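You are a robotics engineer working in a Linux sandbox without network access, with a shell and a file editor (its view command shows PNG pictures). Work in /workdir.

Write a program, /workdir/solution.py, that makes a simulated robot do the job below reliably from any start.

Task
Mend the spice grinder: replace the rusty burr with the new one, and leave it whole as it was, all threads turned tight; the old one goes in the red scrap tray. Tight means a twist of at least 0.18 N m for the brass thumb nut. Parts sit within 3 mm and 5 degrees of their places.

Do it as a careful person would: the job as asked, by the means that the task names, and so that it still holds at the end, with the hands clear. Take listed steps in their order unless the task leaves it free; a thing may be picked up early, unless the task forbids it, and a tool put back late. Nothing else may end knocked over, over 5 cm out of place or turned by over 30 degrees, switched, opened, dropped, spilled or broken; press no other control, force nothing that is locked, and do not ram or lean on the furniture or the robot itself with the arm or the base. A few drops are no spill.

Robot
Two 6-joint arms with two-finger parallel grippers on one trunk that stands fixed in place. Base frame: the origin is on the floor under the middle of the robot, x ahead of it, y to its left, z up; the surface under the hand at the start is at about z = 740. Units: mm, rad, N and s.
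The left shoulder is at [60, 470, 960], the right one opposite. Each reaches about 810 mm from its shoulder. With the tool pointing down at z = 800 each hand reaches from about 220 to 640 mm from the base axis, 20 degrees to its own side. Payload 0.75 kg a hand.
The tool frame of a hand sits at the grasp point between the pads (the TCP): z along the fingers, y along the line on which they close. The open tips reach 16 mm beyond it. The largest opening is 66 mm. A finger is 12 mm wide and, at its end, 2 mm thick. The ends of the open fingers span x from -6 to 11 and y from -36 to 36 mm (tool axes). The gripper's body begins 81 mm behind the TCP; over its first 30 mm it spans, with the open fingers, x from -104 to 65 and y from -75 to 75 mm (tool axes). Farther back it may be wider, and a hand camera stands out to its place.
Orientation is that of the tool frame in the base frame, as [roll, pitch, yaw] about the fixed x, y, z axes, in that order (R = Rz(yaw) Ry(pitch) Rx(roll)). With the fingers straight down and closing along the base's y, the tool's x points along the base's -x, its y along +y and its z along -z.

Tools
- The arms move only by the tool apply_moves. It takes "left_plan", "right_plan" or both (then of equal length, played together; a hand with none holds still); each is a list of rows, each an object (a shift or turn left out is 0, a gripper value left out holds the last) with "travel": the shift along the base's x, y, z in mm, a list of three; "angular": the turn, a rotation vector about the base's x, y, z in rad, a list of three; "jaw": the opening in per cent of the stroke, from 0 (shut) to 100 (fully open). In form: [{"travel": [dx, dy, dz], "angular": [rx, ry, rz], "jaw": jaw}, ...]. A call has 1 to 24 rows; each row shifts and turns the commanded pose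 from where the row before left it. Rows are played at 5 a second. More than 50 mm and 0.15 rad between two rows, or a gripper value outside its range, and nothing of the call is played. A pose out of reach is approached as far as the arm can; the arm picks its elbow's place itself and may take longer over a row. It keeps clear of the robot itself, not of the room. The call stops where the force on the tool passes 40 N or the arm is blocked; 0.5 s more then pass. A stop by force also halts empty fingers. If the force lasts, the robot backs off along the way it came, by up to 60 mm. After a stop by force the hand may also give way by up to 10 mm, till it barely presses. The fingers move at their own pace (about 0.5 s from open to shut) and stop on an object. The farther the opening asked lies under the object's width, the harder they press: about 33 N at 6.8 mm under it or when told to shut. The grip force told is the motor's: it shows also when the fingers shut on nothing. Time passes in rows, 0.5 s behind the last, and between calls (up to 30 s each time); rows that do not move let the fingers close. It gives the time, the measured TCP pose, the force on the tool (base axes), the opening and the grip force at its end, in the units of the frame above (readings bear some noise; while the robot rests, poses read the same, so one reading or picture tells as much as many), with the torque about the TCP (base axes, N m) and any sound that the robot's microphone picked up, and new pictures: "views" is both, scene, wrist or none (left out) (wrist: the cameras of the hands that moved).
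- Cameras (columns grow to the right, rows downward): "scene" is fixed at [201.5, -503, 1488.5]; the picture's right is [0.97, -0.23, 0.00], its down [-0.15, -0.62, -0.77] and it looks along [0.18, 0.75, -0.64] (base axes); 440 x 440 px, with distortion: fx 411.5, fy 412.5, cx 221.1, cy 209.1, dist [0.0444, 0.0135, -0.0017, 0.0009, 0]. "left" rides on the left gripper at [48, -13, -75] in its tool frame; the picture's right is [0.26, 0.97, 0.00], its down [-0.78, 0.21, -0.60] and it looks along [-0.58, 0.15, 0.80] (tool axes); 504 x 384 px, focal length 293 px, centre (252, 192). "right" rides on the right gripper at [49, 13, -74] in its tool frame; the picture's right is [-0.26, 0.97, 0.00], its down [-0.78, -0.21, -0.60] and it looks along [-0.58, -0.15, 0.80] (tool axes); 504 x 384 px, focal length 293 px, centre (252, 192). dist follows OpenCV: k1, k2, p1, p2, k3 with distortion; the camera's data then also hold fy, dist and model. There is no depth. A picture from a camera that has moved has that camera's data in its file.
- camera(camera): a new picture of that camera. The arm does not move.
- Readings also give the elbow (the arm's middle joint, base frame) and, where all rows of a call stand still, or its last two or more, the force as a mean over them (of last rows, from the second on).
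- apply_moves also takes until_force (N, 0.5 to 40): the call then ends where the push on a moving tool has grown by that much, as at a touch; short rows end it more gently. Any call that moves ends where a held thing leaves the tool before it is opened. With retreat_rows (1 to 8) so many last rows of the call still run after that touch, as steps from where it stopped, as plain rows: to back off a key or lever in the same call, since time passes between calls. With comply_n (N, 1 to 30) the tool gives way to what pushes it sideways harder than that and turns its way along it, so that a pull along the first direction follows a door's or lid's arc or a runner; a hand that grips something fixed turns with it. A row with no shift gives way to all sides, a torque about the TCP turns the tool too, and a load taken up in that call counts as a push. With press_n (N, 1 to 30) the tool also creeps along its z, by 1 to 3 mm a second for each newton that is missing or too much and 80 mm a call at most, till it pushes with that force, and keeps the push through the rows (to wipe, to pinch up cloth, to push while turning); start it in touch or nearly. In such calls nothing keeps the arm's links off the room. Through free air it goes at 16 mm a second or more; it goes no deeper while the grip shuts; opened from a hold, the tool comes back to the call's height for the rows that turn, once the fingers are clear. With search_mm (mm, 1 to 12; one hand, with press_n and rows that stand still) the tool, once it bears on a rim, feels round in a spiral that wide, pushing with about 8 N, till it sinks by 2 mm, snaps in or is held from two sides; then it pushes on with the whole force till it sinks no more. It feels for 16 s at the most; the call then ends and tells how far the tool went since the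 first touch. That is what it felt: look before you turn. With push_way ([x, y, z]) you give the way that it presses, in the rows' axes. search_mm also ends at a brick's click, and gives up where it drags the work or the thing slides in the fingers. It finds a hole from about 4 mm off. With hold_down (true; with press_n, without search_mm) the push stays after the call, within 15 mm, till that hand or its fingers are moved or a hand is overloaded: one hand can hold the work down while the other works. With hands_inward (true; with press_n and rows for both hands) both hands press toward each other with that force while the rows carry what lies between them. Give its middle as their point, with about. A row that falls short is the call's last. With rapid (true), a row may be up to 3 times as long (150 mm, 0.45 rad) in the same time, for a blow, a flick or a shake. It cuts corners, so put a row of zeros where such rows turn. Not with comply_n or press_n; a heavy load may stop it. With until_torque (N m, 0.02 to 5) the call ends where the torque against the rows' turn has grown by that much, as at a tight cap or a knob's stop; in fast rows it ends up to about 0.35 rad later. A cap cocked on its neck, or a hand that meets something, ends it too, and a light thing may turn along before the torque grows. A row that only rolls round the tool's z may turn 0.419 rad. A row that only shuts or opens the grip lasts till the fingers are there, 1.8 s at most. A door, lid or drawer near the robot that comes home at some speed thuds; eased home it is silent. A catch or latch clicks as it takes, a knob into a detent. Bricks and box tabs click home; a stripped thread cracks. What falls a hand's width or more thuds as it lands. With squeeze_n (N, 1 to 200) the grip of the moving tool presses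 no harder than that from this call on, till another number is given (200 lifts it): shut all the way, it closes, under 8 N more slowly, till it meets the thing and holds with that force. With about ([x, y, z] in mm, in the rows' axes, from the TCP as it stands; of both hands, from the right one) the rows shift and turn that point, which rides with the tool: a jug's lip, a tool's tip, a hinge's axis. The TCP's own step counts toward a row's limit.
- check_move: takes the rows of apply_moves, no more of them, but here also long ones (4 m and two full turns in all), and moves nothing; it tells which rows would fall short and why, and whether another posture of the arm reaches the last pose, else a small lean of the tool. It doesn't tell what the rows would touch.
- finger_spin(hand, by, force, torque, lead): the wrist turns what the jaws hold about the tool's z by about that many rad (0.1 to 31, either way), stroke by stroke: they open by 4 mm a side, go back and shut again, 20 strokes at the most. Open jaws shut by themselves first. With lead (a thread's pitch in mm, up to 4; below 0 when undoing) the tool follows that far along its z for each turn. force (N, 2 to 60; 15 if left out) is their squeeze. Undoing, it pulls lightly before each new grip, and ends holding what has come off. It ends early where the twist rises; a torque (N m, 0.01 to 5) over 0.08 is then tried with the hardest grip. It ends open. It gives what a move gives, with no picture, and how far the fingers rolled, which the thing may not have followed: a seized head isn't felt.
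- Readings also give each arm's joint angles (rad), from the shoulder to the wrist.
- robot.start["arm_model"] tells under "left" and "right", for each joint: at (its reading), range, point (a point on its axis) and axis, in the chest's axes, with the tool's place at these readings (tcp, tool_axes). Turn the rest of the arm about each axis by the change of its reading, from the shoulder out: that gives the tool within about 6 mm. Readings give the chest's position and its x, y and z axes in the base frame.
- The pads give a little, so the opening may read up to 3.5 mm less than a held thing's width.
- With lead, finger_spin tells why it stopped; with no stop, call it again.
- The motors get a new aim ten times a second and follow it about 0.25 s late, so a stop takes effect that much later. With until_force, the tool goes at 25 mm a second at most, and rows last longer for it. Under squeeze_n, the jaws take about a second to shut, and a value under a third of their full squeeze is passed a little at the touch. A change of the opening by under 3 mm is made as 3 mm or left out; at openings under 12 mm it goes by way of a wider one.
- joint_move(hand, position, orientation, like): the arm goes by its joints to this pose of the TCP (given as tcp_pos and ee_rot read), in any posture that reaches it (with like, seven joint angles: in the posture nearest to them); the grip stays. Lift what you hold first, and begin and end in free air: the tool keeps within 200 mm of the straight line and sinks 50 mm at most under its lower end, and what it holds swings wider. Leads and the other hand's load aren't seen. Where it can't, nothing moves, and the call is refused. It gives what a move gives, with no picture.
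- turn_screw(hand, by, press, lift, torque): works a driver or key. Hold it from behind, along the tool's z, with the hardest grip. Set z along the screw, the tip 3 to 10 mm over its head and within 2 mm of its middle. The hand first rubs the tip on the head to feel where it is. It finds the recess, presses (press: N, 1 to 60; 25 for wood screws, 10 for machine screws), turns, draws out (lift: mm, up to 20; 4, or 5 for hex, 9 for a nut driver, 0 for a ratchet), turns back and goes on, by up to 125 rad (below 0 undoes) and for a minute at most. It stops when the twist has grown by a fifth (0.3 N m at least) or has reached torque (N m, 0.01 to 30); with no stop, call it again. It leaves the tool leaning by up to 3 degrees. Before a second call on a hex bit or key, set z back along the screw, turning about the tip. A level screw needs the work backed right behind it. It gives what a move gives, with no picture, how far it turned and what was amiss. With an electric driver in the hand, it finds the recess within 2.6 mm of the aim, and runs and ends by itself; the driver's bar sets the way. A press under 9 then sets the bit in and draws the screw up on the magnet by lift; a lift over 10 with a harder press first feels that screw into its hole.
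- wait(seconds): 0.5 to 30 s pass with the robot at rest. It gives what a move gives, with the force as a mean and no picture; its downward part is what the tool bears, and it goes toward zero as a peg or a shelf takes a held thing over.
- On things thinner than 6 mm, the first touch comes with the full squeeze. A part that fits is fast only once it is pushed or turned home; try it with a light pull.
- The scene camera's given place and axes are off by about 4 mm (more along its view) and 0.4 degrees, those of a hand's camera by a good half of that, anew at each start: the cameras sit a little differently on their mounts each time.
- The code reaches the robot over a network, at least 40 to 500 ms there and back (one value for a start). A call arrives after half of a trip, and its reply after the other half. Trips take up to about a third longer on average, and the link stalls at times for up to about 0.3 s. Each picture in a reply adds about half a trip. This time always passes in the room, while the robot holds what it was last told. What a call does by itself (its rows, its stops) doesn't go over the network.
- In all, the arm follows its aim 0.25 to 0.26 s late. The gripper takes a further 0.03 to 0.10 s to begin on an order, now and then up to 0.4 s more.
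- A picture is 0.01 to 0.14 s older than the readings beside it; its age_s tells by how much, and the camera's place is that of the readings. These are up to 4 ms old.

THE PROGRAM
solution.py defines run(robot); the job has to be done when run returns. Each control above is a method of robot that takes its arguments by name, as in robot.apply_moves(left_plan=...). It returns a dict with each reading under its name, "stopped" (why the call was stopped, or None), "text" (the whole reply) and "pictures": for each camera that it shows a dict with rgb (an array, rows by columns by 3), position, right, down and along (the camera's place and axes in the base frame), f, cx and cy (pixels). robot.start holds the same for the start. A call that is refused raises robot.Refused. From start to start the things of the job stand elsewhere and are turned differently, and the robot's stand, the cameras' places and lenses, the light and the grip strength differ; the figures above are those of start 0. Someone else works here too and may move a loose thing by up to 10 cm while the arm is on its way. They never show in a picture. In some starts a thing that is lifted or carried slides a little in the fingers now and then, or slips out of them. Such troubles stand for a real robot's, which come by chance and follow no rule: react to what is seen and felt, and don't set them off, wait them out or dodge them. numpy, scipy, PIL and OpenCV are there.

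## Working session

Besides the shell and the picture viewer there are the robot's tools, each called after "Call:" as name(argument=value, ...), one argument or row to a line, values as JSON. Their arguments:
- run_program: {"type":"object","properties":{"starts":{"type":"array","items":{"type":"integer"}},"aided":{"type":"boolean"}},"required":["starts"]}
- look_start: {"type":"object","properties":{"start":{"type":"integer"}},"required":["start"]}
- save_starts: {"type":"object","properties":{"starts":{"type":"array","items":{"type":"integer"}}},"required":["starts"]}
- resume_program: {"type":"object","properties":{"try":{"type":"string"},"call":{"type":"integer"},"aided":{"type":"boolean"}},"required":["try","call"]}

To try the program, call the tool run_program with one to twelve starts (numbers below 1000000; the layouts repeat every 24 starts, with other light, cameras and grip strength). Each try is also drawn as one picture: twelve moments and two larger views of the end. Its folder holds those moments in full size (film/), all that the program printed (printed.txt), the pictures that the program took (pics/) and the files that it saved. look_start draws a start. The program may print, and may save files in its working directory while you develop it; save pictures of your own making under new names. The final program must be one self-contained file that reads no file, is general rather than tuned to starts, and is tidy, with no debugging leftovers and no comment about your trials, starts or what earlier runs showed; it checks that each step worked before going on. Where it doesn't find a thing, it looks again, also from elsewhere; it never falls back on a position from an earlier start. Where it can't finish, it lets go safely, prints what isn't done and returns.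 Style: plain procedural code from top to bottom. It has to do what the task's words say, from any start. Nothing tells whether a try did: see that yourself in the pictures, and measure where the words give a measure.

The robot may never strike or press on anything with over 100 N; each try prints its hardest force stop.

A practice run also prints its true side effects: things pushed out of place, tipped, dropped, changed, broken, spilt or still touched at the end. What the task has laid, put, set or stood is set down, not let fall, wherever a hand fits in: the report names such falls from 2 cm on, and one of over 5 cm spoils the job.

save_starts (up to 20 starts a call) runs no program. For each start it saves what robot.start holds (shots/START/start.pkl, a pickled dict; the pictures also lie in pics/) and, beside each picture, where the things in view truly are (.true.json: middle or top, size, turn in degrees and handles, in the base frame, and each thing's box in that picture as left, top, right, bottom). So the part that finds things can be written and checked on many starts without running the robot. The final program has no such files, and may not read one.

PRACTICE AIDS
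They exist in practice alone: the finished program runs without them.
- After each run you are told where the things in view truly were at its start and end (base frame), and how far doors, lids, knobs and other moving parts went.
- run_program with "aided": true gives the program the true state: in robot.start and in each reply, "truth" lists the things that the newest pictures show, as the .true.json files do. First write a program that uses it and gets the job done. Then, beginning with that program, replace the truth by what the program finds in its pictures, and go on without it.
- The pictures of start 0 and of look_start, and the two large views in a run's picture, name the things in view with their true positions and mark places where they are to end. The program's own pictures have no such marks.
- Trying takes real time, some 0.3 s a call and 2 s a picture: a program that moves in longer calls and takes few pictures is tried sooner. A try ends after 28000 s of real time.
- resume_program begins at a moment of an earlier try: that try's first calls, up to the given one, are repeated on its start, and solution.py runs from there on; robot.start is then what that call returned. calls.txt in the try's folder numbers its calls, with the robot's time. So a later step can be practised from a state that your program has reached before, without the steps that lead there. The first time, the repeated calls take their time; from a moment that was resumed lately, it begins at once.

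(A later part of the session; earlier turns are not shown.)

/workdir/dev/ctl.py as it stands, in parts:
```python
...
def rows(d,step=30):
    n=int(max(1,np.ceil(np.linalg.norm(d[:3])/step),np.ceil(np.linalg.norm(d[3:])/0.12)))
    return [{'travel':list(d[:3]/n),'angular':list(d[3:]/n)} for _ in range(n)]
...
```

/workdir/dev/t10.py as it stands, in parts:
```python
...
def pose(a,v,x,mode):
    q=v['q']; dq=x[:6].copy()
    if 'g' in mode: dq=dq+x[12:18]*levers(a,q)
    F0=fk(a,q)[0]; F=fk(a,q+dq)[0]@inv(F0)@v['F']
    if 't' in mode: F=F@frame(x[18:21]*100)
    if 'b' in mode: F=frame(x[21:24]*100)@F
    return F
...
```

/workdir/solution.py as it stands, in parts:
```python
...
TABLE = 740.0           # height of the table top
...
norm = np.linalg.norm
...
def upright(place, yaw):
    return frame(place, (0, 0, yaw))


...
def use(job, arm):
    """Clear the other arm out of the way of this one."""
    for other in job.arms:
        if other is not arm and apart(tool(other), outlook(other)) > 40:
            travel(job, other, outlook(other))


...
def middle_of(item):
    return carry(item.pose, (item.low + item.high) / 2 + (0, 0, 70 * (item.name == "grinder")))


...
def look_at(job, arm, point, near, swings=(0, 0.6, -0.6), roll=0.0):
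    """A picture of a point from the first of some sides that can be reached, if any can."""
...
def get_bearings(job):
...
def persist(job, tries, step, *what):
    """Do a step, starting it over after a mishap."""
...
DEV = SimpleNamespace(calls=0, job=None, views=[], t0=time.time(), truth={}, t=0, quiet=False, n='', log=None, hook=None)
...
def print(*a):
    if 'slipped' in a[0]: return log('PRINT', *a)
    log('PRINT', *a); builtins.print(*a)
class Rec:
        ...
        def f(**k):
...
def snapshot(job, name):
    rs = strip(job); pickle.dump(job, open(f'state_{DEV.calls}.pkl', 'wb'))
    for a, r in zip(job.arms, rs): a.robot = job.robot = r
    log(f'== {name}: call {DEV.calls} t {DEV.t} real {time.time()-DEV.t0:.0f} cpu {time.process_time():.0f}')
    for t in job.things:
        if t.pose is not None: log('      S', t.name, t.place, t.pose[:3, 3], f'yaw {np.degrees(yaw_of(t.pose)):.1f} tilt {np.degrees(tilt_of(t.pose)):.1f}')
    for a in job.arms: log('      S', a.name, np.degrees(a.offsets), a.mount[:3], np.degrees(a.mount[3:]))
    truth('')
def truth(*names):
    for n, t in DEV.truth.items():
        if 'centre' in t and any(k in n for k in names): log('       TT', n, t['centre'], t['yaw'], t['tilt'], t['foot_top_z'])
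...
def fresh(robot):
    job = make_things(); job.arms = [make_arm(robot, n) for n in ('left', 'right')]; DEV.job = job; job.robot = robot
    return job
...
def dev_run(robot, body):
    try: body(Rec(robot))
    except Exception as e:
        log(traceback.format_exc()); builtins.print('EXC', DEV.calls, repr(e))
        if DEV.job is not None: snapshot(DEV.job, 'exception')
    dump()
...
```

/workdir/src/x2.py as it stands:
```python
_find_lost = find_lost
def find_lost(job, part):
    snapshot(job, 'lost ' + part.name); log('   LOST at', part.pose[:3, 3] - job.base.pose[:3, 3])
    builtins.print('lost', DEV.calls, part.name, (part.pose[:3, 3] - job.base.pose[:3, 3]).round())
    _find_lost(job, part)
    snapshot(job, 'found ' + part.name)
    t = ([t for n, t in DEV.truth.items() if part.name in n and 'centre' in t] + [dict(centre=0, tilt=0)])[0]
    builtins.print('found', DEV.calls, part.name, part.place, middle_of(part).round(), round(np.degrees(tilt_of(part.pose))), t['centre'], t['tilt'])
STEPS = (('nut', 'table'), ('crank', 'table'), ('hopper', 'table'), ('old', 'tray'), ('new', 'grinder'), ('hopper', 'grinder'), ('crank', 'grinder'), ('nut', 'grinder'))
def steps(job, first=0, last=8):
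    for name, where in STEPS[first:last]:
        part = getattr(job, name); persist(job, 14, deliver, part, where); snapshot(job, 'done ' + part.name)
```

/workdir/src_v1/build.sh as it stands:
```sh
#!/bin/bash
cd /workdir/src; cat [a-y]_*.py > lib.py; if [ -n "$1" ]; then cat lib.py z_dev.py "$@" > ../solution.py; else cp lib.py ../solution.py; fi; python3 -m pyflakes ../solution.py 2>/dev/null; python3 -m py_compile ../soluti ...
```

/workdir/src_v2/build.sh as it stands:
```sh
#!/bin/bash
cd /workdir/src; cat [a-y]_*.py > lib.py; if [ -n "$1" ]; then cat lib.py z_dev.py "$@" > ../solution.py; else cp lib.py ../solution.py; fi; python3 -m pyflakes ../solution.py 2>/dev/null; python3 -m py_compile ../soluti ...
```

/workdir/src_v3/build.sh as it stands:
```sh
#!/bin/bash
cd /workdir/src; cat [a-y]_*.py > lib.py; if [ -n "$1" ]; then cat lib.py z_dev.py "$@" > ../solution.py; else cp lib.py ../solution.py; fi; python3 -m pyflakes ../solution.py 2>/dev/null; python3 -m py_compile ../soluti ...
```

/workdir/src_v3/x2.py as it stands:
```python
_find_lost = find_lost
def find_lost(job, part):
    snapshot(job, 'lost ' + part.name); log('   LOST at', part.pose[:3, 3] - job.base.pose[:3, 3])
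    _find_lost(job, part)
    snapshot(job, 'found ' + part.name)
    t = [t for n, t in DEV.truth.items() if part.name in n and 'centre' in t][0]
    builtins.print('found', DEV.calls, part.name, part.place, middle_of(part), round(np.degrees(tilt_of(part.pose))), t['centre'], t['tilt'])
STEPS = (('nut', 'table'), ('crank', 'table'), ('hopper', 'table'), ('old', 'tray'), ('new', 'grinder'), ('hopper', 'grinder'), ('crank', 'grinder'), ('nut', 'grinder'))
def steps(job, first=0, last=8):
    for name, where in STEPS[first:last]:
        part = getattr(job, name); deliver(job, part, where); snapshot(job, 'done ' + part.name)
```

Call:
run_program(
  starts=[58,59,60,61,62,63,64,65,66,67,68,69],
  aided=true,
)

```text
start 58: the program crashed; ended at 12 s after 7 calls; force stops 0; side effects: none; picture: runs/029_start58/film.png
truly, at the start (base frame, mm): spice grinder base middle [418.0, 193.0, 838.0], turned -111.0 degrees; new burr middle [399.0, 55.0, 758.0], turned -125.0 degrees; copper hopper middle [418.0, 193.0, 876.0], turned -111.0 degrees; grinder crank middle [402.0, 152.0, 933.0], turned -111.0 degrees; brass thumb nut middle [418.0, 193.0, 934.0], turned -111.0 degrees; rusty burr middle [418.0, 193.0, 858.0], turned -111.0 degrees; scrap top [520.0, -120.0, 744.0], turned -90.0 degrees; red scrap tray middle [520.0, -120.0, 755.0], turned -90.0 degrees
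truly, at the end (base frame, mm): spice grinder base middle [418.0, 193.0, 838.0], turned -111.0 degrees; new burr middle [399.0, 55.0, 758.0], turned -125.0 degrees; copper hopper middle [418.0, 193.0, 876.0], turned -111.0 degrees; grinder crank middle [402.0, 152.0, 933.0], turned -111.0 degrees; brass thumb nut middle [418.0, 193.0, 934.0], turned -111.0 degrees; rusty burr middle [418.0, 193.0, 858.0], turned -111.0 degrees; scrap top [520.0, -120.0, 744.0], turned -90.0 degrees
Traceback (most recent call last):
  File "solution.py", line 1684, in run
    persist(job, 3, get_bearings)
    ~~~~~~~^^^^^^^^^^^^^^^^^^^^^^
  File "solution.py", line 1643, in persist
    if step(job, *what):
       ~~~~^^^^^^^^^^^^
  File "solution.py", line 1170, in get_bearings
    views = survey(job, 0)
  File "solution.py", line 1023, in survey
    views.append(steady_look(arm))
                 ~~~~~~~~~~~^^^^^
  File "solution.py", line 1029, in steady_look
    return look(arm)
  File "solution.py", line 567, in look
    return view_of(arm, picture)
  File "solution.py", line 1744, in view_of
    DEV.views.append(dict(view=lean, call=DEV.calls, fits=[], truth=dict(DEV.truth), things={t.name: (None if t.pose is None else t.pose.copy(), t.place) for t in j.things}, offsets=arm.offsets.copy(), mount=arm.mount.copy(), eye=v.eye.copy()))
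                                                                                                                                                                   ^^^^^^^^
AttributeError: 'NoneType' object has no attribute 'things'

start 59: the program crashed; ended at 8 s after 6 calls; force stops 0; side effects: none; picture: runs/029_start59/film.png
truly, at the start (base frame, mm): spice grinder base middle [514.0, 282.0, 838.0], turned -90.0 degrees; new burr middle [291.0, -8.0, 758.0], turned -26.0 degrees; copper hopper middle [514.0, 282.0, 876.0], turned -90.0 degrees; grinder crank middle [514.0, 238.0, 933.0], turned -90.0 degrees; brass thumb nut middle [514.0, 282.0, 934.0], turned -90.0 degrees; rusty burr middle [514.0, 282.0, 858.0], turned -90.0 degrees; scrap top [513.0, 19.0, 744.0], turned -65.0 degrees
truly, at the end (base frame, mm): spice grinder base middle [514.0, 282.0, 838.0], turned -90.0 degrees; new burr middle [291.0, -8.0, 758.0], turned -26.0 degrees; copper hopper middle [514.0, 282.0, 876.0], turned -90.0 degrees; grinder crank middle [514.0, 238.0, 933.0], turned -90.0 degrees; brass thumb nut middle [514.0, 282.0, 934.0], turned -90.0 degrees; rusty burr middle [514.0, 282.0, 858.0], turned -90.0 degrees; scrap top [513.0, 19.0, 744.0], turned -65.0 degrees
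Traceback (most recent call last):
  File "solution.py", line 1684, in run
    persist(job, 3, get_bearings)
    ~~~~~~~^^^^^^^^^^^^^^^^^^^^^^
  File "solution.py", line 1643, in persist
    if step(job, *what):
       ~~~~^^^^^^^^^^^^
  File "solution.py", line 1170, in get_bearings
    views = survey(job, 0)
  File "solution.py", line 1023, in survey
    views.append(steady_look(arm))
                 ~~~~~~~~~~~^^^^^
  File "solution.py", line 1029, in steady_look
    return look(arm)
  File "solution.py", line 567, in look
    return view_of(arm, picture)
  File "solution.py", line 1744, in view_of
    DEV.views.append(dict(view=lean, call=DEV.calls, fits=[], truth=dict(DEV.truth), things={t.name: (None if t.pose is None else t.pose.copy(), t.place) for t in j.things}, offsets=arm.offsets.copy(), mount=arm.mount.copy(), eye=v.eye.copy()))
                                                                                                                                                                   ^^^^^^^^
AttributeError: 'NoneType' object has no attribute 'things'

start 60: the program crashed; ended at 12 s after 6 calls; force stops 0; side effects: none; picture: runs/029_start60/film.png
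truly, at the start (base frame, mm): spice grinder base middle [448.0, 149.0, 838.0], turned -90.0 degrees; new burr middle [401.0, 10.0, 758.0], turned -31.0 degrees; copper hopper middle [448.0, 149.0, 876.0], turned -90.0 degrees; grinder crank middle [448.0, 105.0, 933.0], turned -90.0 degrees; brass thumb nut middle [448.0, 149.0, 934.0], turned -90.0 degrees; rusty burr middle [448.0, 149.0, 858.0], turned -90.0 degrees; scrap top [470.0, -120.0, 744.0], turned -90.0 degrees; red scrap tray middle [470.0, -120.0, 755.0], turned -90.0 degrees
truly, at the end (base frame, mm): spice grinder base middle [448.0, 149.0, 838.0], turned -90.0 degrees; new burr middle [401.0, 10.0, 758.0], turned -31.0 degrees; copper hopper middle [448.0, 149.0, 876.0], turned -90.0 degrees; grinder crank middle [448.0, 105.0, 933.0], turned -90.0 degrees; brass thumb nut middle [448.0, 149.0, 934.0], turned -90.0 degrees; rusty burr middle [448.0, 149.0, 858.0], turned -90.0 degrees; scrap top [470.0, -120.0, 744.0], turned -90.0 degrees
Traceback (most recent call last):
  File "solution.py", line 1684, in run
    persist(job, 3, get_bearings)
    ~~~~~~~^^^^^^^^^^^^^^^^^^^^^^
  File "solution.py", line 1643, in persist
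    if step(job, *what):
       ~~~~^^^^^^^^^^^^
  File "solution.py", line 1170, in get_bearings
    views = survey(job, 0)
  File "solution.py", line 1023, in survey
    views.append(steady_look(arm))
                 ~~~~~~~~~~~^^^^^
  File "solution.py", line 1029, in steady_look
    return look(arm)
  File "solution.py", line 567, in look
    return view_of(arm, picture)
  File "solution.py", line 1744, in view_of
    DEV.views.append(dict(view=lean, call=DEV.calls, fits=[], truth=dict(DEV.truth), things={t.name: (None if t.pose is None else t.pose.copy(), t.place) for t in j.things}, offsets=arm.offsets.copy(), mount=arm.mount.copy(), eye=v.eye.copy()))
                                                                                                                                                                   ^^^^^^^^
AttributeError: 'NoneType' object has no attribute 'things'

start 61: the program crashed; ended at 13 s after 6 calls; force stops 0; side effects: none; picture: runs/029_start61/film.png
truly, at the start (base frame, mm): spice grinder base middle [389.0, 151.0, 838.0], turned -20.0 degrees; new burr middle [571.0, -123.0, 758.0], turned 47.0 degrees; copper hopper middle [389.0, 151.0, 876.0], turned -20.0 degrees; grinder crank middle [430.0, 136.0, 933.0], turned -20.0 degrees; brass thumb nut middle [389.0, 151.0, 934.0], turned -20.0 degrees; rusty burr middle [389.0, 151.0, 858.0], turned -20.0 degrees; scrap top [470.0, -270.0, 744.0], turned -90.0 degrees
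truly, at the end (base frame, mm): spice grinder base middle [389.0, 151.0, 838.0], turned -20.0 degrees; new burr middle [571.0, -123.0, 758.0], turned 47.0 degrees; copper hopper middle [389.0, 151.0, 876.0], turned -20.0 degrees; grinder crank middle [430.0, 136.0, 933.0], turned -20.0 degrees; brass thumb nut middle [389.0, 151.0, 934.0], turned -20.0 degrees; rusty burr middle [389.0, 151.0, 858.0], turned -20.0 degrees; scrap top [470.0, -270.0, 744.0], turned -90.0 degrees; red scrap tray middle [470.0, -270.0, 755.0], turned -90.0 degrees
Traceback (most recent call last):
  File "solution.py", line 1684, in run
    persist(job, 3, get_bearings)
    ~~~~~~~^^^^^^^^^^^^^^^^^^^^^^
  File "solution.py", line 1643, in persist
    if step(job, *what):
       ~~~~^^^^^^^^^^^^
  File "solution.py", line 1170, in get_bearings
    views = survey(job, 0)
  File "solution.py", line 1023, in survey
    views.append(steady_look(arm))
                 ~~~~~~~~~~~^^^^^
  File "solution.py", line 1029, in steady_look
    return look(arm)
  File "solution.py", line 567, in look
    return view_of(arm, picture)
  File "solution.py", line 1744, in view_of
    DEV.views.append(dict(view=lean, call=DEV.calls, fits=[], truth=dict(DEV.truth), things={t.name: (None if t.pose is None else t.pose.copy(), t.place) for t in j.things}, offsets=arm.offsets.copy(), mount=arm.mount.copy(), eye=v.eye.copy()))
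                                                                                                                                                                   ^^^^^^^^
AttributeError: 'NoneType' object has no attribute 'things'

start 62: the program crashed; ended at 9 s after 6 calls; force stops 0; side effects: none; picture: runs/029_start62/film.png
truly, at the start (base frame, mm): spice grinder base middle [473.0, 247.0, 838.0], turned -97.0 degrees; new burr middle [382.0, 25.0, 758.0], turned 74.0 degrees; copper hopper middle [473.0, 247.0, 876.0], turned -97.0 degrees; grinder crank middle [467.0, 203.0, 933.0], turned -97.0 degrees; brass thumb nut middle [473.0, 247.0, 934.0], turned -97.0 degrees; rusty burr middle [473.0, 247.0, 858.0], turned -97.0 degrees; scrap top [470.0, -220.0, 744.0], turned -90.0 degrees
truly, at the end (base frame, mm): spice grinder base middle [473.0, 247.0, 838.0], turned -97.0 degrees; new burr middle [382.0, 25.0, 758.0], turned 74.0 degrees; copper hopper middle [473.0, 247.0, 876.0], turned -97.0 degrees; grinder crank middle [467.0, 203.0, 933.0], turned -97.0 degrees; brass thumb nut middle [473.0, 247.0, 934.0], turned -97.0 degrees; rusty burr middle [473.0, 247.0, 858.0], turned -97.0 degrees; scrap top [470.0, -220.0, 744.0], turned -90.0 degrees
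Traceback (most recent call last):
  File "solution.py", line 1684, in run
    persist(job, 3, get_bearings)
    ~~~~~~~^^^^^^^^^^^^^^^^^^^^^^
  File "solution.py", line 1643, in persist
    if step(job, *what):
       ~~~~^^^^^^^^^^^^
  File "solution.py", line 1170, in get_bearings
    views = survey(job, 0)
  File "solution.py", line 1023, in survey
    views.append(steady_look(arm))
                 ~~~~~~~~~~~^^^^^
  File "solution.py", line 1029, in steady_look
    return look(arm)
  File "solution.py", line 567, in look
    return view_of(arm, picture)
  File "solution.py", line 1744, in view_of
    DEV.views.append(dict(view=lean, call=DEV.calls, fits=[], truth=dict(DEV.truth), things={t.name: (None if t.pose is None else t.pose.copy(), t.place) for t in j.things}, offsets=arm.offsets.copy(), mount=arm.mount.copy(), eye=v.eye.copy()))
                                                                                                                                                                   ^^^^^^^^
AttributeError: 'NoneType' object has no attribute 'things'

start 63: the program crashed; ended at 14 s after 6 calls; force stops 0; side effects: none; picture: runs/029_start63/film.png
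truly, at the start (base frame, mm): spice grinder base middle [420.0, 157.0, 838.0], turned -137.0 degrees; new burr middle [319.0, 20.0, 758.0], turned -77.0 degrees; copper hopper middle [420.0, 157.0, 876.0], turned -137.0 degrees; grinder crank middle [387.0, 127.0, 933.0], turned -137.0 degrees; brass thumb nut middle [420.0, 157.0, 934.0], turned -137.0 degrees; rusty burr middle [420.0, 157.0, 858.0], turned -137.0 degrees; scrap top [520.0, -120.0, 744.0], turned -90.0 degrees; red scrap tray middle [520.0, -120.0, 755.0], turned -90.0 degrees
truly, at the end (base frame, mm): spice grinder base middle [420.0, 157.0, 838.0], turned -137.0 degrees; new burr middle [319.0, 20.0, 758.0], turned -77.0 degrees; copper hopper middle [420.0, 157.0, 876.0], turned -137.0 degrees; grinder crank middle [387.0, 127.0, 933.0], turned -137.0 degrees; brass thumb nut middle [420.0, 157.0, 934.0], turned -137.0 degrees; rusty burr middle [420.0, 157.0, 858.0], turned -137.0 degrees; scrap top [520.0, -120.0, 744.0], turned -90.0 degrees
Traceback (most recent call last):
  File "solution.py", line 1684, in run
    persist(job, 3, get_bearings)
    ~~~~~~~^^^^^^^^^^^^^^^^^^^^^^
  File "solution.py", line 1643, in persist
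    if step(job, *what):
       ~~~~^^^^^^^^^^^^
  File "solution.py", line 1170, in get_bearings
    views = survey(job, 0)
  File "solution.py", line 1023, in survey
    views.append(steady_look(arm))
                 ~~~~~~~~~~~^^^^^
  File "solution.py", line 1029, in steady_look
    return look(arm)
  File "solution.py", line 567, in look
    return view_of(arm, picture)
  File "solution.py", line 1744, in view_of
    DEV.views.append(dict(view=lean, call=DEV.calls, fits=[], truth=dict(DEV.truth), things={t.name: (None if t.pose is None else t.pose.copy(), t.place) for t in j.things}, offsets=arm.offsets.copy(), mount=arm.mount.copy(), eye=v.eye.copy()))
                                                                                                                                                                   ^^^^^^^^
AttributeError: 'NoneType' object has no attribute 'things'

start 64: the program crashed; ended at 12 s after 6 calls; force stops 0; side effects: none; picture: runs/029_start64/film.png
truly, at the start (base frame, mm): spice grinder base middle [511.0, 160.0, 838.0], turned -108.0 degrees; new burr middle [506.0, 14.0, 758.0], turned 44.0 degrees; copper hopper middle [511.0, 160.0, 876.0], turned -108.0 degrees; grinder crank middle [498.0, 119.0, 933.0], turned -108.0 degrees; brass thumb nut middle [511.0, 160.0, 934.0], turned -108.0 degrees; rusty burr middle [511.0, 160.0, 858.0], turned -108.0 degrees; scrap top [403.0, -195.0, 744.0], turned -15.0 degrees; red scrap tray middle [403.0, -195.0, 755.0], turned -15.0 degrees
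truly, at the end (base frame, mm): spice grinder base middle [511.0, 160.0, 838.0], turned -108.0 degrees; new burr middle [506.0, 14.0, 758.0], turned 44.0 degrees; copper hopper middle [511.0, 160.0, 876.0], turned -108.0 degrees; grinder crank middle [498.0, 119.0, 933.0], turned -108.0 degrees; brass thumb nut middle [511.0, 160.0, 934.0], turned -108.0 degrees; rusty burr middle [511.0, 160.0, 858.0], turned -108.0 degrees; scrap top [403.0, -195.0, 744.0], turned -15.0 degrees
Traceback (most recent call last):
  File "solution.py", line 1684, in run
    persist(job, 3, get_bearings)
    ~~~~~~~^^^^^^^^^^^^^^^^^^^^^^
  File "solution.py", line 1643, in persist
    if step(job, *what):
       ~~~~^^^^^^^^^^^^
  File "solution.py", line 1170, in get_bearings
    views = survey(job, 0)
  File "solution.py", line 1023, in survey
    views.append(steady_look(arm))
                 ~~~~~~~~~~~^^^^^
  File "solution.py", line 1029, in steady_look
    return look(arm)
  File "solution.py", line 567, in look
    return view_of(arm, picture)
  File "solution.py", line 1744, in view_of
    DEV.views.append(dict(view=lean, call=DEV.calls, fits=[], truth=dict(DEV.truth), things={t.name: (None if t.pose is None else t.pose.copy(), t.place) for t in j.things}, offsets=arm.offsets.copy(), mount=arm.mount.copy(), eye=v.eye.copy()))
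                                                                                                                                                                   ^^^^^^^^
AttributeError: 'NoneType' object has no attribute 'things'

start 65: the program crashed; ended at 8 s after 6 calls; force stops 0; side effects: none; picture: runs/029_start65/film.png
truly, at the start (base frame, mm): spice grinder base middle [484.0, 281.0, 838.0], turned -18.0 degrees; new burr middle [420.0, -74.0, 758.0], turned 92.0 degrees; copper hopper middle [484.0, 281.0, 876.0], turned -18.0 degrees; grinder crank middle [526.0, 267.0, 933.0], turned -18.0 degrees; brass thumb nut middle [484.0, 281.0, 934.0], turned -18.0 degrees; rusty burr middle [484.0, 281.0, 858.0], turned -18.0 degrees; scrap top [411.0, 69.0, 744.0], turned -103.0 degrees
truly, at the end (base frame, mm): spice grinder base middle [484.0, 281.0, 838.0], turned -18.0 degrees; new burr middle [420.0, -74.0, 758.0], turned 92.0 degrees; copper hopper middle [484.0, 281.0, 876.0], turned -18.0 degrees; grinder crank middle [526.0, 267.0, 933.0], turned -18.0 degrees; brass thumb nut middle [484.0, 281.0, 934.0], turned -18.0 degrees; rusty burr middle [484.0, 281.0, 858.0], turned -18.0 degrees; scrap top [411.0, 69.0, 744.0], turned -103.0 degrees
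Traceback (most recent call last):
  File "solution.py", line 1684, in run
    persist(job, 3, get_bearings)
    ~~~~~~~^^^^^^^^^^^^^^^^^^^^^^
  File "solution.py", line 1643, in persist
    if step(job, *what):
       ~~~~^^^^^^^^^^^^
  File "solution.py", line 1170, in get_bearings
    views = survey(job, 0)
  File "solution.py", line 1023, in survey
    views.append(steady_look(arm))
                 ~~~~~~~~~~~^^^^^
  File "solution.py", line 1029, in steady_look
    return look(arm)
  File "solution.py", line 567, in look
    return view_of(arm, picture)
  File "solution.py", line 1744, in view_of
    DEV.views.append(dict(view=lean, call=DEV.calls, fits=[], truth=dict(DEV.truth), things={t.name: (None if t.pose is None else t.pose.copy(), t.place) for t in j.things}, offsets=arm.offsets.copy(), mount=arm.mount.copy(), eye=v.eye.copy()))
                                                                                                                                                                   ^^^^^^^^
AttributeError: 'NoneType' object has no attribute 'things'

start 66: the program crashed; ended at 11 s after 6 calls; force stops 0; side effects: none; picture: runs/029_start66/film.png
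truly, at the start (base frame, mm): spice grinder base middle [434.0, 86.0, 838.0], turned -122.0 degrees; new burr middle [536.0, -54.0, 758.0], turned 108.0 degrees; copper hopper middle [434.0, 86.0, 876.0], turned -122.0 degrees; grinder crank middle [411.0, 49.0, 933.0], turned -122.0 degrees; brass thumb nut middle [434.0, 86.0, 934.0], turned -122.0 degrees; rusty burr middle [434.0, 86.0, 858.0], turned -122.0 degrees; scrap top [520.0, -220.0, 744.0], turned -90.0 degrees; red scrap tray middle [520.0, -220.0, 755.0], turned -90.0 degrees
truly, at the end (base frame, mm): spice grinder base middle [434.0, 86.0, 838.0], turned -122.0 degrees; new burr middle [536.0, -54.0, 758.0], turned 108.0 degrees; copper hopper middle [434.0, 86.0, 876.0], turned -122.0 degrees; grinder crank middle [411.0, 49.0, 933.0], turned -122.0 degrees; brass thumb nut middle [434.0, 86.0, 934.0], turned -122.0 degrees; rusty burr middle [434.0, 86.0, 858.0], turned -122.0 degrees; scrap top [520.0, -220.0, 744.0], turned -90.0 degrees
Traceback (most recent call last):
  File "solution.py", line 1684, in run
    persist(job, 3, get_bearings)
    ~~~~~~~^^^^^^^^^^^^^^^^^^^^^^
  File "solution.py", line 1643, in persist
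    if step(job, *what):
       ~~~~^^^^^^^^^^^^
  File "solution.py", line 1170, in get_bearings
    views = survey(job, 0)
  File "solution.py", line 1023, in survey
    views.append(steady_look(arm))
                 ~~~~~~~~~~~^^^^^
  File "solution.py", line 1029, in steady_look
    return look(arm)
  File "solution.py", line 567, in look
    return view_of(arm, picture)
  File "solution.py", line 1744, in view_of
    DEV.views.append(dict(view=lean, call=DEV.calls, fits=[], truth=dict(DEV.truth), things={t.name: (None if t.pose is None else t.pose.copy(), t.place) for t in j.things}, offsets=arm.offsets.copy(), mount=arm.mount.copy(), eye=v.eye.copy()))
                                                                                                                                                                   ^^^^^^^^
AttributeError: 'NoneType' object has no attribute 'things'

start 67: the program crashed; ended at 10 s after 6 calls; force stops 0; side effects: none; picture: runs/029_start67/film.png
truly, at the start (base frame, mm): spice grinder base middle [538.0, 287.0, 838.0], turned -124.0 degrees; new burr middle [481.0, 137.0, 758.0], turned -91.0 degrees; copper hopper middle [538.0, 287.0, 876.0], turned -124.0 degrees; grinder crank middle [514.0, 251.0, 933.0], turned -124.0 degrees; brass thumb nut middle [538.0, 287.0, 934.0], turned -124.0 degrees; rusty burr middle [538.0, 287.0, 858.0], turned -124.0 degrees; scrap top [506.0, -1.0, 744.0], turned 7.0 degrees
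truly, at the end (base frame, mm): spice grinder base middle [538.0, 287.0, 838.0], turned -124.0 degrees; new burr middle [481.0, 137.0, 758.0], turned -91.0 degrees; copper hopper middle [538.0, 287.0, 876.0], turned -124.0 degrees; grinder crank middle [514.0, 251.0, 933.0], turned -124.0 degrees; brass thumb nut middle [538.0, 287.0, 934.0], turned -124.0 degrees; rusty burr middle [538.0, 287.0, 858.0], turned -124.0 degrees; scrap top [506.0, -1.0, 744.0], turned 7.0 degrees
Traceback (most recent call last):
  File "solution.py", line 1684, in run
    persist(job, 3, get_bearings)
    ~~~~~~~^^^^^^^^^^^^^^^^^^^^^^
  File "solution.py", line 1643, in persist
    if step(job, *what):
       ~~~~^^^^^^^^^^^^
  File "solution.py", line 1170, in get_bearings
    views = survey(job, 0)
  File "solution.py", line 1023, in survey
    views.append(steady_look(arm))
                 ~~~~~~~~~~~^^^^^
  File "solution.py", line 1029, in steady_look
    return look(arm)
  File "solution.py", line 567, in look
    return view_of(arm, picture)
  File "solution.py", line 1744, in view_of
    DEV.views.append(dict(view=lean, call=DEV.calls, fits=[], truth=dict(DEV.truth), things={t.name: (None if t.pose is None else t.pose.copy(), t.place) for t in j.things}, offsets=arm.offsets.copy(), mount=arm.mount.copy(), eye=v.eye.copy()))
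                                                                                                                                                                   ^^^^^^^^
AttributeError: 'NoneType' object has no attribute 'things'

start 68: the program crashed; ended at 12 s after 6 calls; force stops 0; side effects: none; picture: runs/029_start68/film.png
truly, at the start (base frame, mm): spice grinder base middle [396.0, 62.0, 838.0], turned -142.0 degrees; new burr middle [537.0, -82.0, 758.0], turned -112.0 degrees; copper hopper middle [396.0, 62.0, 876.0], turned -142.0 degrees; grinder crank middle [362.0, 35.0, 933.0], turned -142.0 degrees; brass thumb nut middle [396.0, 62.0, 934.0], turned -142.0 degrees; rusty burr middle [396.0, 62.0, 858.0], turned -142.0 degrees; scrap top [463.0, -229.0, 744.0], turned 98.0 degrees; red scrap tray middle [463.0, -229.0, 755.0], turned 98.0 degrees
truly, at the end (base frame, mm): spice grinder base middle [396.0, 62.0, 838.0], turned -142.0 degrees; new burr middle [537.0, -82.0, 758.0], turned -112.0 degrees; copper hopper middle [396.0, 62.0, 876.0], turned -142.0 degrees; grinder crank middle [362.0, 35.0, 933.0], turned -142.0 degrees; brass thumb nut middle [396.0, 62.0, 934.0], turned -142.0 degrees; rusty burr middle [396.0, 62.0, 858.0], turned -142.0 degrees; scrap top [463.0, -229.0, 744.0], turned 98.0 degrees
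Traceback (most recent call last):
  File "solution.py", line 1684, in run
    persist(job, 3, get_bearings)
    ~~~~~~~^^^^^^^^^^^^^^^^^^^^^^
  File "solution.py", line 1643, in persist
    if step(job, *what):
       ~~~~^^^^^^^^^^^^
  File "solution.py", line 1170, in get_bearings
    views = survey(job, 0)
  File "solution.py", line 1023, in survey
    views.append(steady_look(arm))
                 ~~~~~~~~~~~^^^^^
  File "solution.py", line 1029, in steady_look
    return look(arm)
  File "solution.py", line 567, in look
    return view_of(arm, picture)
  File "solution.py", line 1744, in view_of
    DEV.views.append(dict(view=lean, call=DEV.calls, fits=[], truth=dict(DEV.truth), things={t.name: (None if t.pose is None else t.pose.copy(), t.place) for t in j.things}, offsets=arm.offsets.copy(), mount=arm.mount.copy(), eye=v.eye.copy()))
                                                                                                                                                                   ^^^^^^^^
AttributeError: 'NoneType' object has no attribute 'things'

start 69: the program crashed; ended at 14 s after 7 calls; force stops 0; side effects: none; picture: runs/029_start69/film.png
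truly, at the start (base frame, mm): spice grinder base middle [474.0, 194.0, 838.0], turned -155.0 degrees; new burr middle [489.0, 39.0, 758.0], turned -77.0 degrees; copper hopper middle [474.0, 194.0, 876.0], turned -155.0 degrees; grinder crank middle [434.0, 176.0, 933.0], turned -155.0 degrees; brass thumb nut middle [474.0, 194.0, 934.0], turned -155.0 degrees; rusty burr middle [474.0, 194.0, 858.0], turned -155.0 degrees; scrap top [544.0, -92.0, 744.0], turned 25.0 degrees; red scrap tray middle [544.0, -92.0, 755.0], turned 25.0 degrees
truly, at the end (base frame, mm): spice grinder base middle [474.0, 194.0, 838.0], turned -155.0 degrees; new burr middle [489.0, 39.0, 758.0], turned -77.0 degrees; copper hopper middle [474.0, 194.0, 876.0], turned -155.0 degrees; grinder crank middle [434.0, 176.0, 933.0], turned -155.0 degrees; brass thumb nut middle [474.0, 194.0, 934.0], turned -155.0 degrees; rusty burr middle [474.0, 194.0, 858.0], turned -155.0 degrees; scrap top [544.0, -92.0, 744.0], turned 25.0 degrees
Traceback (most recent call last):
  File "solution.py", line 1684, in run
    persist(job, 3, get_bearings)
    ~~~~~~~^^^^^^^^^^^^^^^^^^^^^^
  File "solution.py", line 1643, in persist
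    if step(job, *what):
       ~~~~^^^^^^^^^^^^
  File "solution.py", line 1170, in get_bearings
    views = survey(job, 0)
  File "solution.py", line 1023, in survey
    views.append(steady_look(arm))
                 ~~~~~~~~~~~^^^^^
  File "solution.py", line 1029, in steady_look
    return look(arm)
  File "solution.py", line 567, in look
    return view_of(arm, picture)
  File "solution.py", line 1744, in view_of
    DEV.views.append(dict(view=lean, call=DEV.calls, fits=[], truth=dict(DEV.truth), things={t.name: (None if t.pose is None else t.pose.copy(), t.place) for t in j.things}, offsets=arm.offsets.copy(), mount=arm.mount.copy(), eye=v.eye.copy()))
                                                                                                                                                                   ^^^^^^^^
AttributeError: 'NoneType' object has no attribute 'things'
```

```bash
cd /workdir/src; cat > xdrop.py <<'E'
_find_lost = find_lost
def tell(job, part, tag):
    t = [t for n, t in DEV.truth.items() if part.name in n and 'centre' in t][0]
    b = DEV.truth['spice grinder base']
    rel = (np.array(t['centre']) - np.r_[b['centre'][:2], TABLE]) @ upright((0, 0, 0), np.radians(b['yaw']))[:3, :3]
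    builtins.print(tag, DEV.calls, part.name, rel.round(), t['tilt'])
def find_lost(job, part):
    snapshot(job, 'lost ' + part.name)
    for roll in (0, 1.4, -1.4): look_at(job, job.main, middle_of(job.base), 200, roll=roll)
    tell(job, part, f'fell d={DEV.d:.0f}'); DEV.d = 0
    _find_lost(job, part)
def body(robot):
    job = fresh(robot); get_bearings(job); snapshot(job, 'bearings')
    rng = np.random.default_rng(int(job.base.pose[0, 3] * 100)); DEV.armed = DEV.d = 0
    def hook(n, k):
        import sys
        names = []; f = sys._getframe()
        while f: names.append(f.f_code.co_name); f = f.f_back
        arm = [a for a in job.arms if a.held and a.name + '_plan' in k]
        if not (DEV.armed and n == 'apply_moves' and arm and 'travel' in names): return False
        arm = arm[0]; rows = k[arm.name + '_plan']
        far = norm((arm.held.pose[:3, 3] + np.cumsum([[0, 0, 0]] + [r['travel'] for r in rows], 0) - job.base.pose[:3, 3])[:, :2], axis=1) > DEV.armed
        cross = np.flatnonzero(far[1:] != far[:-1])
        if not len(cross): return False
        i = int(cross[0]); rows += [dict(travel=[0, 0, 0]) for _ in range(3)]
        rows[i]['jaw'] = 100 * (arm.width + 8) / 66; rows[i + 2]['jaw'] = 0; del rows[min(24, i + 3):]
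        DEV.d = DEV.armed; DEV.armed = False
        return True
    DEV.hook = hook
    for name, where in STEPS:
        part = getattr(job, name)
        DEV.armed = rng.uniform(10, 100) if rng.random() < dict(nut=0.7, crank=0.35, hopper=0.6, old=1, new=1)[name] else 0
        try: persist(job, 14, deliver, part, where)
        except DeadEnd as e:
            tell(job, part, f'DEAD {e}'); snapshot(job, 'dead')
            if where == 'grinder' or name in ('crank', 'hopper'): break
        if name == 'hopper' and where == 'table' and job.nut.place == 'lost':
            for roll in (0, 1.4, -1.4): look_at(job, job.main, middle_of(job.base), 200, roll=roll)
            tell(job, job.nut, 'after')
        snapshot(job, 'done ' + part.name)
        if name == 'crank' and where == 'grinder': break
    use(job, None)
def run(robot): dev_run(robot, body)
E
./build.sh x2.py xdrop.py; tail -3 ../solution.py; cd ..; python3 -c "
import runpy; g=runpy.run_path('solution.py'); print(g['run'].__code__.co_firstlineno, len(open('solution.py').readlines()))"
```

```text
        if name == 'crank' and where == 'grinder': break
    use(job, None)
def run(robot): dev_run(robot, body)
1858 1858
```

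Call:
run_program(
  starts=[58,59,60,61,62,63,64,65,66,67,68,69],
  aided=true,
)

```text
start 58: the program ran to its end; ended at 360 s after 193 calls; force stops 0; side effects: none; picture: runs/030_start58/film.png
truly, at the start (base frame, mm): spice grinder base middle [418.0, 193.0, 838.0], turned -111.0 degrees; new burr middle [399.0, 55.0, 758.0], turned -125.0 degrees; copper hopper middle [418.0, 193.0, 876.0], turned -111.0 degrees; grinder crank middle [402.0, 152.0, 933.0], turned -111.0 degrees; brass thumb nut middle [418.0, 193.0, 934.0], turned -111.0 degrees; rusty burr middle [418.0, 193.0, 858.0], turned -111.0 degrees; scrap top [520.0, -120.0, 744.0], turned -90.0 degrees; red scrap tray middle [520.0, -120.0, 755.0], turned -90.0 degrees
truly, at the end (base frame, mm): spice grinder base middle [418.0, 193.0, 838.0], turned -111.0 degrees; new burr middle [400.0, 52.0, 758.0], turned -125.0 degrees; copper hopper middle [418.0, 192.0, 876.0], turned -111.0 degrees; grinder crank middle [416.0, 78.0, 761.0], turned -10.0 degrees; brass thumb nut middle [460.0, 355.0, 750.0], turned -35.0 degrees; rusty burr middle [418.0, 193.0, 858.0], turned -111.0 degrees; leaflet middle [766.0, 173.0, 873.0], turned -80.0 degrees; red scrap tray middle [520.0, -120.0, 755.0], turned -90.0 degrees
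7. 223.]
lost 193 crank [ 17.  97. 223.]
lost 193 crank [ 17.  97. 223.]
lost 193 crank [ 17.  97. 223.]
lost 193 crank [ 17.  97. 223.]
lost 193 crank [ 17.  97. 223.]
lost 193 crank [ 17.  97. 223.]
lost 193 crank [ 17.  97. 223.]
lost 193 crank [ 17.  97. 223.]
lost 193 crank [ 17.  97. 223.]
lost 193 crank [ 17.  97. 223.]
lost 193 crank [ 17.  97. 223.]
lost 193 crank [ 17.  97. 223.]
lost 193 crank [ 17.  97. 223.]
lost 193 crank [ 17.  97. 223.]
lost 193 crank [ 17.  97. 223.]
lost 193 crank [ 17.  97. 223.]
lost 193 crank [ 17.  97. 223.]
lost 193 crank [ 17.  97. 223.]
lost 193 crank [ 17.  97. 223.]
lost 193 crank [ 17.  97. 223.]
lost 193 crank [ 17.  97. 223.]
lost 193 crank [ 17.  97. 223.]
lost 193 crank [ 17.  97. 223.]
lost 193 crank [ 17.  97. 223.]
lost 193 crank [ 17.  97. 223.]
lost 193 crank [ 17.  97. 223.]
lost 193 crank [ 17.  97. 223.]
lost 193 crank [ 17.  97. 223.]
lost 193 crank [ 17.  97. 223.]
lost 193 crank [ 17.  97. 223.]
lost 193 crank [ 17.  97. 223.]
lost 193 crank [ 17.  97. 223.]
lost 193 crank [ 17.  97. 223.]
lost 193 crank [ 17.  97. 223.]
lost 193 crank [ 17.  97. 223.]
lost 193 crank [ 17.  97. 223.]
lost 193 crank [ 17.  97. 223.]
lost 193 crank [ 17.  97. 223.]
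lost 193 crank [ 17.  97. 223.]
lost 193 crank [ 17.  97. 223.]
lost 193 crank [ 17.  97. 223.]
lost 193 crank [ 17.  97. 223.]
lost 193 crank [ 17.  97. 223.]
lost 193 crank [ 17.  97. 223.]
lost 193 crank [ 17.  97. 223.]
lost 193 crank [ 17.  97. 223.]
lost 193 crank [ 17.  97. 223.]
lost 193 crank [ 17.  97. 223.]
lost 193 crank [ 17.  97. 223.]
lost 193 crank [ 17.  97. 223.]
lost 193 crank [ 17.  97. 223.]
lost 193 crank [ 17.  97. 223.]
lost 193 crank [ 17.  97. 223.]
lost 193 crank [ 17.  97. 223.]
lost 193 crank [ 17.  97. 223.]
lost 193 crank [ 17.  97. 223.]
lost 193 crank [ 17.  97. 223.]
lost 193 crank [ 17.  97. 223.]
lost 193 crank [ 17.  97. 223.]
lost 193 crank [ 17.  97. 223.]
lost 193 crank [ 17.  97. 223.]
lost 193 crank [ 17.  97. 223.]
lost 193 crank [ 17.  97. 223.]
lost 193 crank [ 17.  97. 223.]
lost 193 crank [ 17.  97. 223.]
lost 193 crank [ 17.  97. 223.]
lost 193 crank [ 17.  97. 223.]
lost 193 crank [ 17.  97. 223.]
lost 193 crank [ 17.  97. 223.]
lost 193 crank [ 17.  97. 223.]
lost 193 crank [ 17.  97. 223.]
lost 193 crank [ 17.  97. 223.]
lost 193 crank [ 17.  97. 223.]
lost 193 crank [ 17.  97. 223.]
lost 193 crank [ 17.  97. 223.]
lost 193 crank [ 17.  97. 223.]
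EXC 193 RecursionError('maximum recursion depth exceeded')

start 59: the program ran to its end; ended at 355 s after 189 calls; force stops 0; side effects: none; picture: runs/030_start59/film.png
truly, at the start (base frame, mm): spice grinder base middle [514.0, 282.0, 838.0], turned -90.0 degrees; new burr middle [291.0, -8.0, 758.0], turned -26.0 degrees; copper hopper middle [514.0, 282.0, 876.0], turned -90.0 degrees; grinder crank middle [514.0, 238.0, 933.0], turned -90.0 degrees; brass thumb nut middle [514.0, 282.0, 934.0], turned -90.0 degrees; rusty burr middle [514.0, 282.0, 858.0], turned -90.0 degrees; scrap top [513.0, 19.0, 744.0], turned -65.0 degrees
truly, at the end (base frame, mm): spice grinder base middle [514.0, 282.0, 838.0], turned -90.0 degrees; new burr middle [291.0, -8.0, 758.0], turned -26.0 degrees; copper hopper middle [514.0, 282.0, 876.0], turned -90.0 degrees; grinder crank middle [374.0, 104.0, 753.0], turned 21.0 degrees; brass thumb nut middle [471.0, 451.0, 750.0], turned -6.0 degrees; rusty burr middle [514.0, 282.0, 858.0], turned -90.0 degrees; scrap top [513.0, 19.0, 744.0], turned -65.0 degrees; leaflet middle [757.0, 297.0, 873.0], turned -94.0 degrees; red scrap tray middle [513.0, 19.0, 755.0], turned -65.0 degrees
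1. 224.]
lost 189 crank [-15.  81. 224.]
lost 189 crank [-15.  81. 224.]
lost 189 crank [-15.  81. 224.]
lost 189 crank [-15.  81. 224.]
lost 189 crank [-15.  81. 224.]
lost 189 crank [-15.  81. 224.]
lost 189 crank [-15.  81. 224.]
lost 189 crank [-15.  81. 224.]
lost 189 crank [-15.  81. 224.]
lost 189 crank [-15.  81. 224.]
lost 189 crank [-15.  81. 224.]
lost 189 crank [-15.  81. 224.]
lost 189 crank [-15.  81. 224.]
lost 189 crank [-15.  81. 224.]
lost 189 crank [-15.  81. 224.]
lost 189 crank [-15.  81. 224.]
lost 189 crank [-15.  81. 224.]
lost 189 crank [-15.  81. 224.]
lost 189 crank [-15.  81. 224.]
lost 189 crank [-15.  81. 224.]
lost 189 crank [-15.  81. 224.]
lost 189 crank [-15.  81. 224.]
lost 189 crank [-15.  81. 224.]
lost 189 crank [-15.  81. 224.]
lost 189 crank [-15.  81. 224.]
lost 189 crank [-15.  81. 224.]
lost 189 crank [-15.  81. 224.]
lost 189 crank [-15.  81. 224.]
lost 189 crank [-15.  81. 224.]
lost 189 crank [-15.  81. 224.]
lost 189 crank [-15.  81. 224.]
lost 189 crank [-15.  81. 224.]
lost 189 crank [-15.  81. 224.]
lost 189 crank [-15.  81. 224.]
lost 189 crank [-15.  81. 224.]
lost 189 crank [-15.  81. 224.]
lost 189 crank [-15.  81. 224.]
lost 189 crank [-15.  81. 224.]
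lost 189 crank [-15.  81. 224.]
lost 189 crank [-15.  81. 224.]
lost 189 crank [-15.  81. 224.]
lost 189 crank [-15.  81. 224.]
lost 189 crank [-15.  81. 224.]
lost 189 crank [-15.  81. 224.]
lost 189 crank [-15.  81. 224.]
lost 189 crank [-15.  81. 224.]
lost 189 crank [-15.  81. 224.]
lost 189 crank [-15.  81. 224.]
lost 189 crank [-15.  81. 224.]
lost 189 crank [-15.  81. 224.]
lost 189 crank [-15.  81. 224.]
lost 189 crank [-15.  81. 224.]
lost 189 crank [-15.  81. 224.]
lost 189 crank [-15.  81. 224.]
lost 189 crank [-15.  81. 224.]
lost 189 crank [-15.  81. 224.]
lost 189 crank [-15.  81. 224.]
lost 189 crank [-15.  81. 224.]
lost 189 crank [-15.  81. 224.]
lost 189 crank [-15.  81. 224.]
lost 189 crank [-15.  81. 224.]
lost 189 crank [-15.  81. 224.]
lost 189 crank [-15.  81. 224.]
lost 189 crank [-15.  81. 224.]
lost 189 crank [-15.  81. 224.]
lost 189 crank [-15.  81. 224.]
lost 189 crank [-15.  81. 224.]
lost 189 crank [-15.  81. 224.]
lost 189 crank [-15.  81. 224.]
lost 189 crank [-15.  81. 224.]
lost 189 crank [-15.  81. 224.]
lost 189 crank [-15.  81. 224.]
lost 189 crank [-15.  81. 224.]
lost 189 crank [-15.  81. 224.]
lost 189 crank [-15.  81. 224.]
lost 189 crank [-15.  81. 224.]
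EXC 189 RecursionError('maximum recursion depth exceeded')

start 60: the program ran to its end; ended at 332 s after 173 calls; force stops 0; side effects: sg nut on the floor; picture: runs/030_start60/film.png
truly, at the start (base frame, mm): spice grinder base middle [448.0, 149.0, 838.0], turned -90.0 degrees; new burr middle [401.0, 10.0, 758.0], turned -31.0 degrees; copper hopper middle [448.0, 149.0, 876.0], turned -90.0 degrees; grinder crank middle [448.0, 105.0, 933.0], turned -90.0 degrees; brass thumb nut middle [448.0, 149.0, 934.0], turned -90.0 degrees; rusty burr middle [448.0, 149.0, 858.0], turned -90.0 degrees; scrap top [470.0, -120.0, 744.0], turned -90.0 degrees; red scrap tray middle [470.0, -120.0, 755.0], turned -90.0 degrees
truly, at the end (base frame, mm): spice grinder base middle [448.0, 149.0, 838.0], turned -90.0 degrees; new burr middle [401.0, 10.0, 758.0], turned -31.0 degrees; copper hopper middle [448.0, 150.0, 876.0], turned -90.0 degrees; grinder crank middle [449.0, 104.0, 930.0], turned -89.0 degrees; rusty burr middle [448.0, 150.0, 858.0], turned -90.0 degrees; scrap top [470.0, -120.0, 744.0], turned -90.0 degrees; red scrap tray middle [470.0, -120.0, 755.0], turned -90.0 degrees; leaflet middle [746.0, 200.0, 873.0], turned -104.0 degrees
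3 thumb nut [-88. -16. 226.]
lost 173 thumb nut [-88. -16. 226.]
lost 173 thumb nut [-88. -16. 226.]
lost 173 thumb nut [-88. -16. 226.]
lost 173 thumb nut [-88. -16. 226.]
lost 173 thumb nut [-88. -16. 226.]
lost 173 thumb nut [-88. -16. 226.]
lost 173 thumb nut [-88. -16. 226.]
lost 173 thumb nut [-88. -16. 226.]
lost 173 thumb nut [-88. -16. 226.]
lost 173 thumb nut [-88. -16. 226.]
lost 173 thumb nut [-88. -16. 226.]
lost 173 thumb nut [-88. -16. 226.]
lost 173 thumb nut [-88. -16. 226.]
lost 173 thumb nut [-88. -16. 226.]
lost 173 thumb nut [-88. -16. 226.]
lost 173 thumb nut [-88. -16. 226.]
lost 173 thumb nut [-88. -16. 226.]
lost 173 thumb nut [-88. -16. 226.]
lost 173 thumb nut [-88. -16. 226.]
lost 173 thumb nut [-88. -16. 226.]
lost 173 thumb nut [-88. -16. 226.]
lost 173 thumb nut [-88. -16. 226.]
lost 173 thumb nut [-88. -16. 226.]
lost 173 thumb nut [-88. -16. 226.]
lost 173 thumb nut [-88. -16. 226.]
lost 173 thumb nut [-88. -16. 226.]
lost 173 thumb nut [-88. -16. 226.]
lost 173 thumb nut [-88. -16. 226.]
lost 173 thumb nut [-88. -16. 226.]
lost 173 thumb nut [-88. -16. 226.]
lost 173 thumb nut [-88. -16. 226.]
lost 173 thumb nut [-88. -16. 226.]
lost 173 thumb nut [-88. -16. 226.]
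lost 173 thumb nut [-88. -16. 226.]
lost 173 thumb nut [-88. -16. 226.]
lost 173 thumb nut [-88. -16. 226.]
lost 173 thumb nut [-88. -16. 226.]
lost 173 thumb nut [-88. -16. 226.]
lost 173 thumb nut [-88. -16. 226.]
lost 173 thumb nut [-88. -16. 226.]
lost 173 thumb nut [-88. -16. 226.]
lost 173 thumb nut [-88. -16. 226.]
lost 173 thumb nut [-88. -16. 226.]
lost 173 thumb nut [-88. -16. 226.]
lost 173 thumb nut [-88. -16. 226.]
lost 173 thumb nut [-88. -16. 226.]
lost 173 thumb nut [-88. -16. 226.]
lost 173 thumb nut [-88. -16. 226.]
lost 173 thumb nut [-88. -16. 226.]
lost 173 thumb nut [-88. -16. 226.]
lost 173 thumb nut [-88. -16. 226.]
lost 173 thumb nut [-88. -16. 226.]
lost 173 thumb nut [-88. -16. 226.]
lost 173 thumb nut [-88. -16. 226.]
lost 173 thumb nut [-88. -16. 226.]
lost 173 thumb nut [-88. -16. 226.]
lost 173 thumb nut [-88. -16. 226.]
lost 173 thumb nut [-88. -16. 226.]
lost 173 thumb nut [-88. -16. 226.]
lost 173 thumb nut [-88. -16. 226.]
lost 173 thumb nut [-88. -16. 226.]
lost 173 thumb nut [-88. -16. 226.]
lost 173 thumb nut [-88. -16. 226.]
lost 173 thumb nut [-88. -16. 226.]
lost 173 thumb nut [-88. -16. 226.]
lost 173 thumb nut [-88. -16. 226.]
lost 173 thumb nut [-88. -16. 226.]
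EXC 173 RecursionError('maximum recursion depth exceeded')

start 61: the program ran to its end; ended at 369 s after 172 calls; force stops 0; side effects: none; picture: runs/030_start61/film.png
truly, at the start (base frame, mm): spice grinder base middle [389.0, 151.0, 838.0], turned -20.0 degrees; new burr middle [571.0, -123.0, 758.0], turned 47.0 degrees; copper hopper middle [389.0, 151.0, 876.0], turned -20.0 degrees; grinder crank middle [430.0, 136.0, 933.0], turned -20.0 degrees; brass thumb nut middle [389.0, 151.0, 934.0], turned -20.0 degrees; rusty burr middle [389.0, 151.0, 858.0], turned -20.0 degrees; scrap top [470.0, -270.0, 744.0], turned -90.0 degrees
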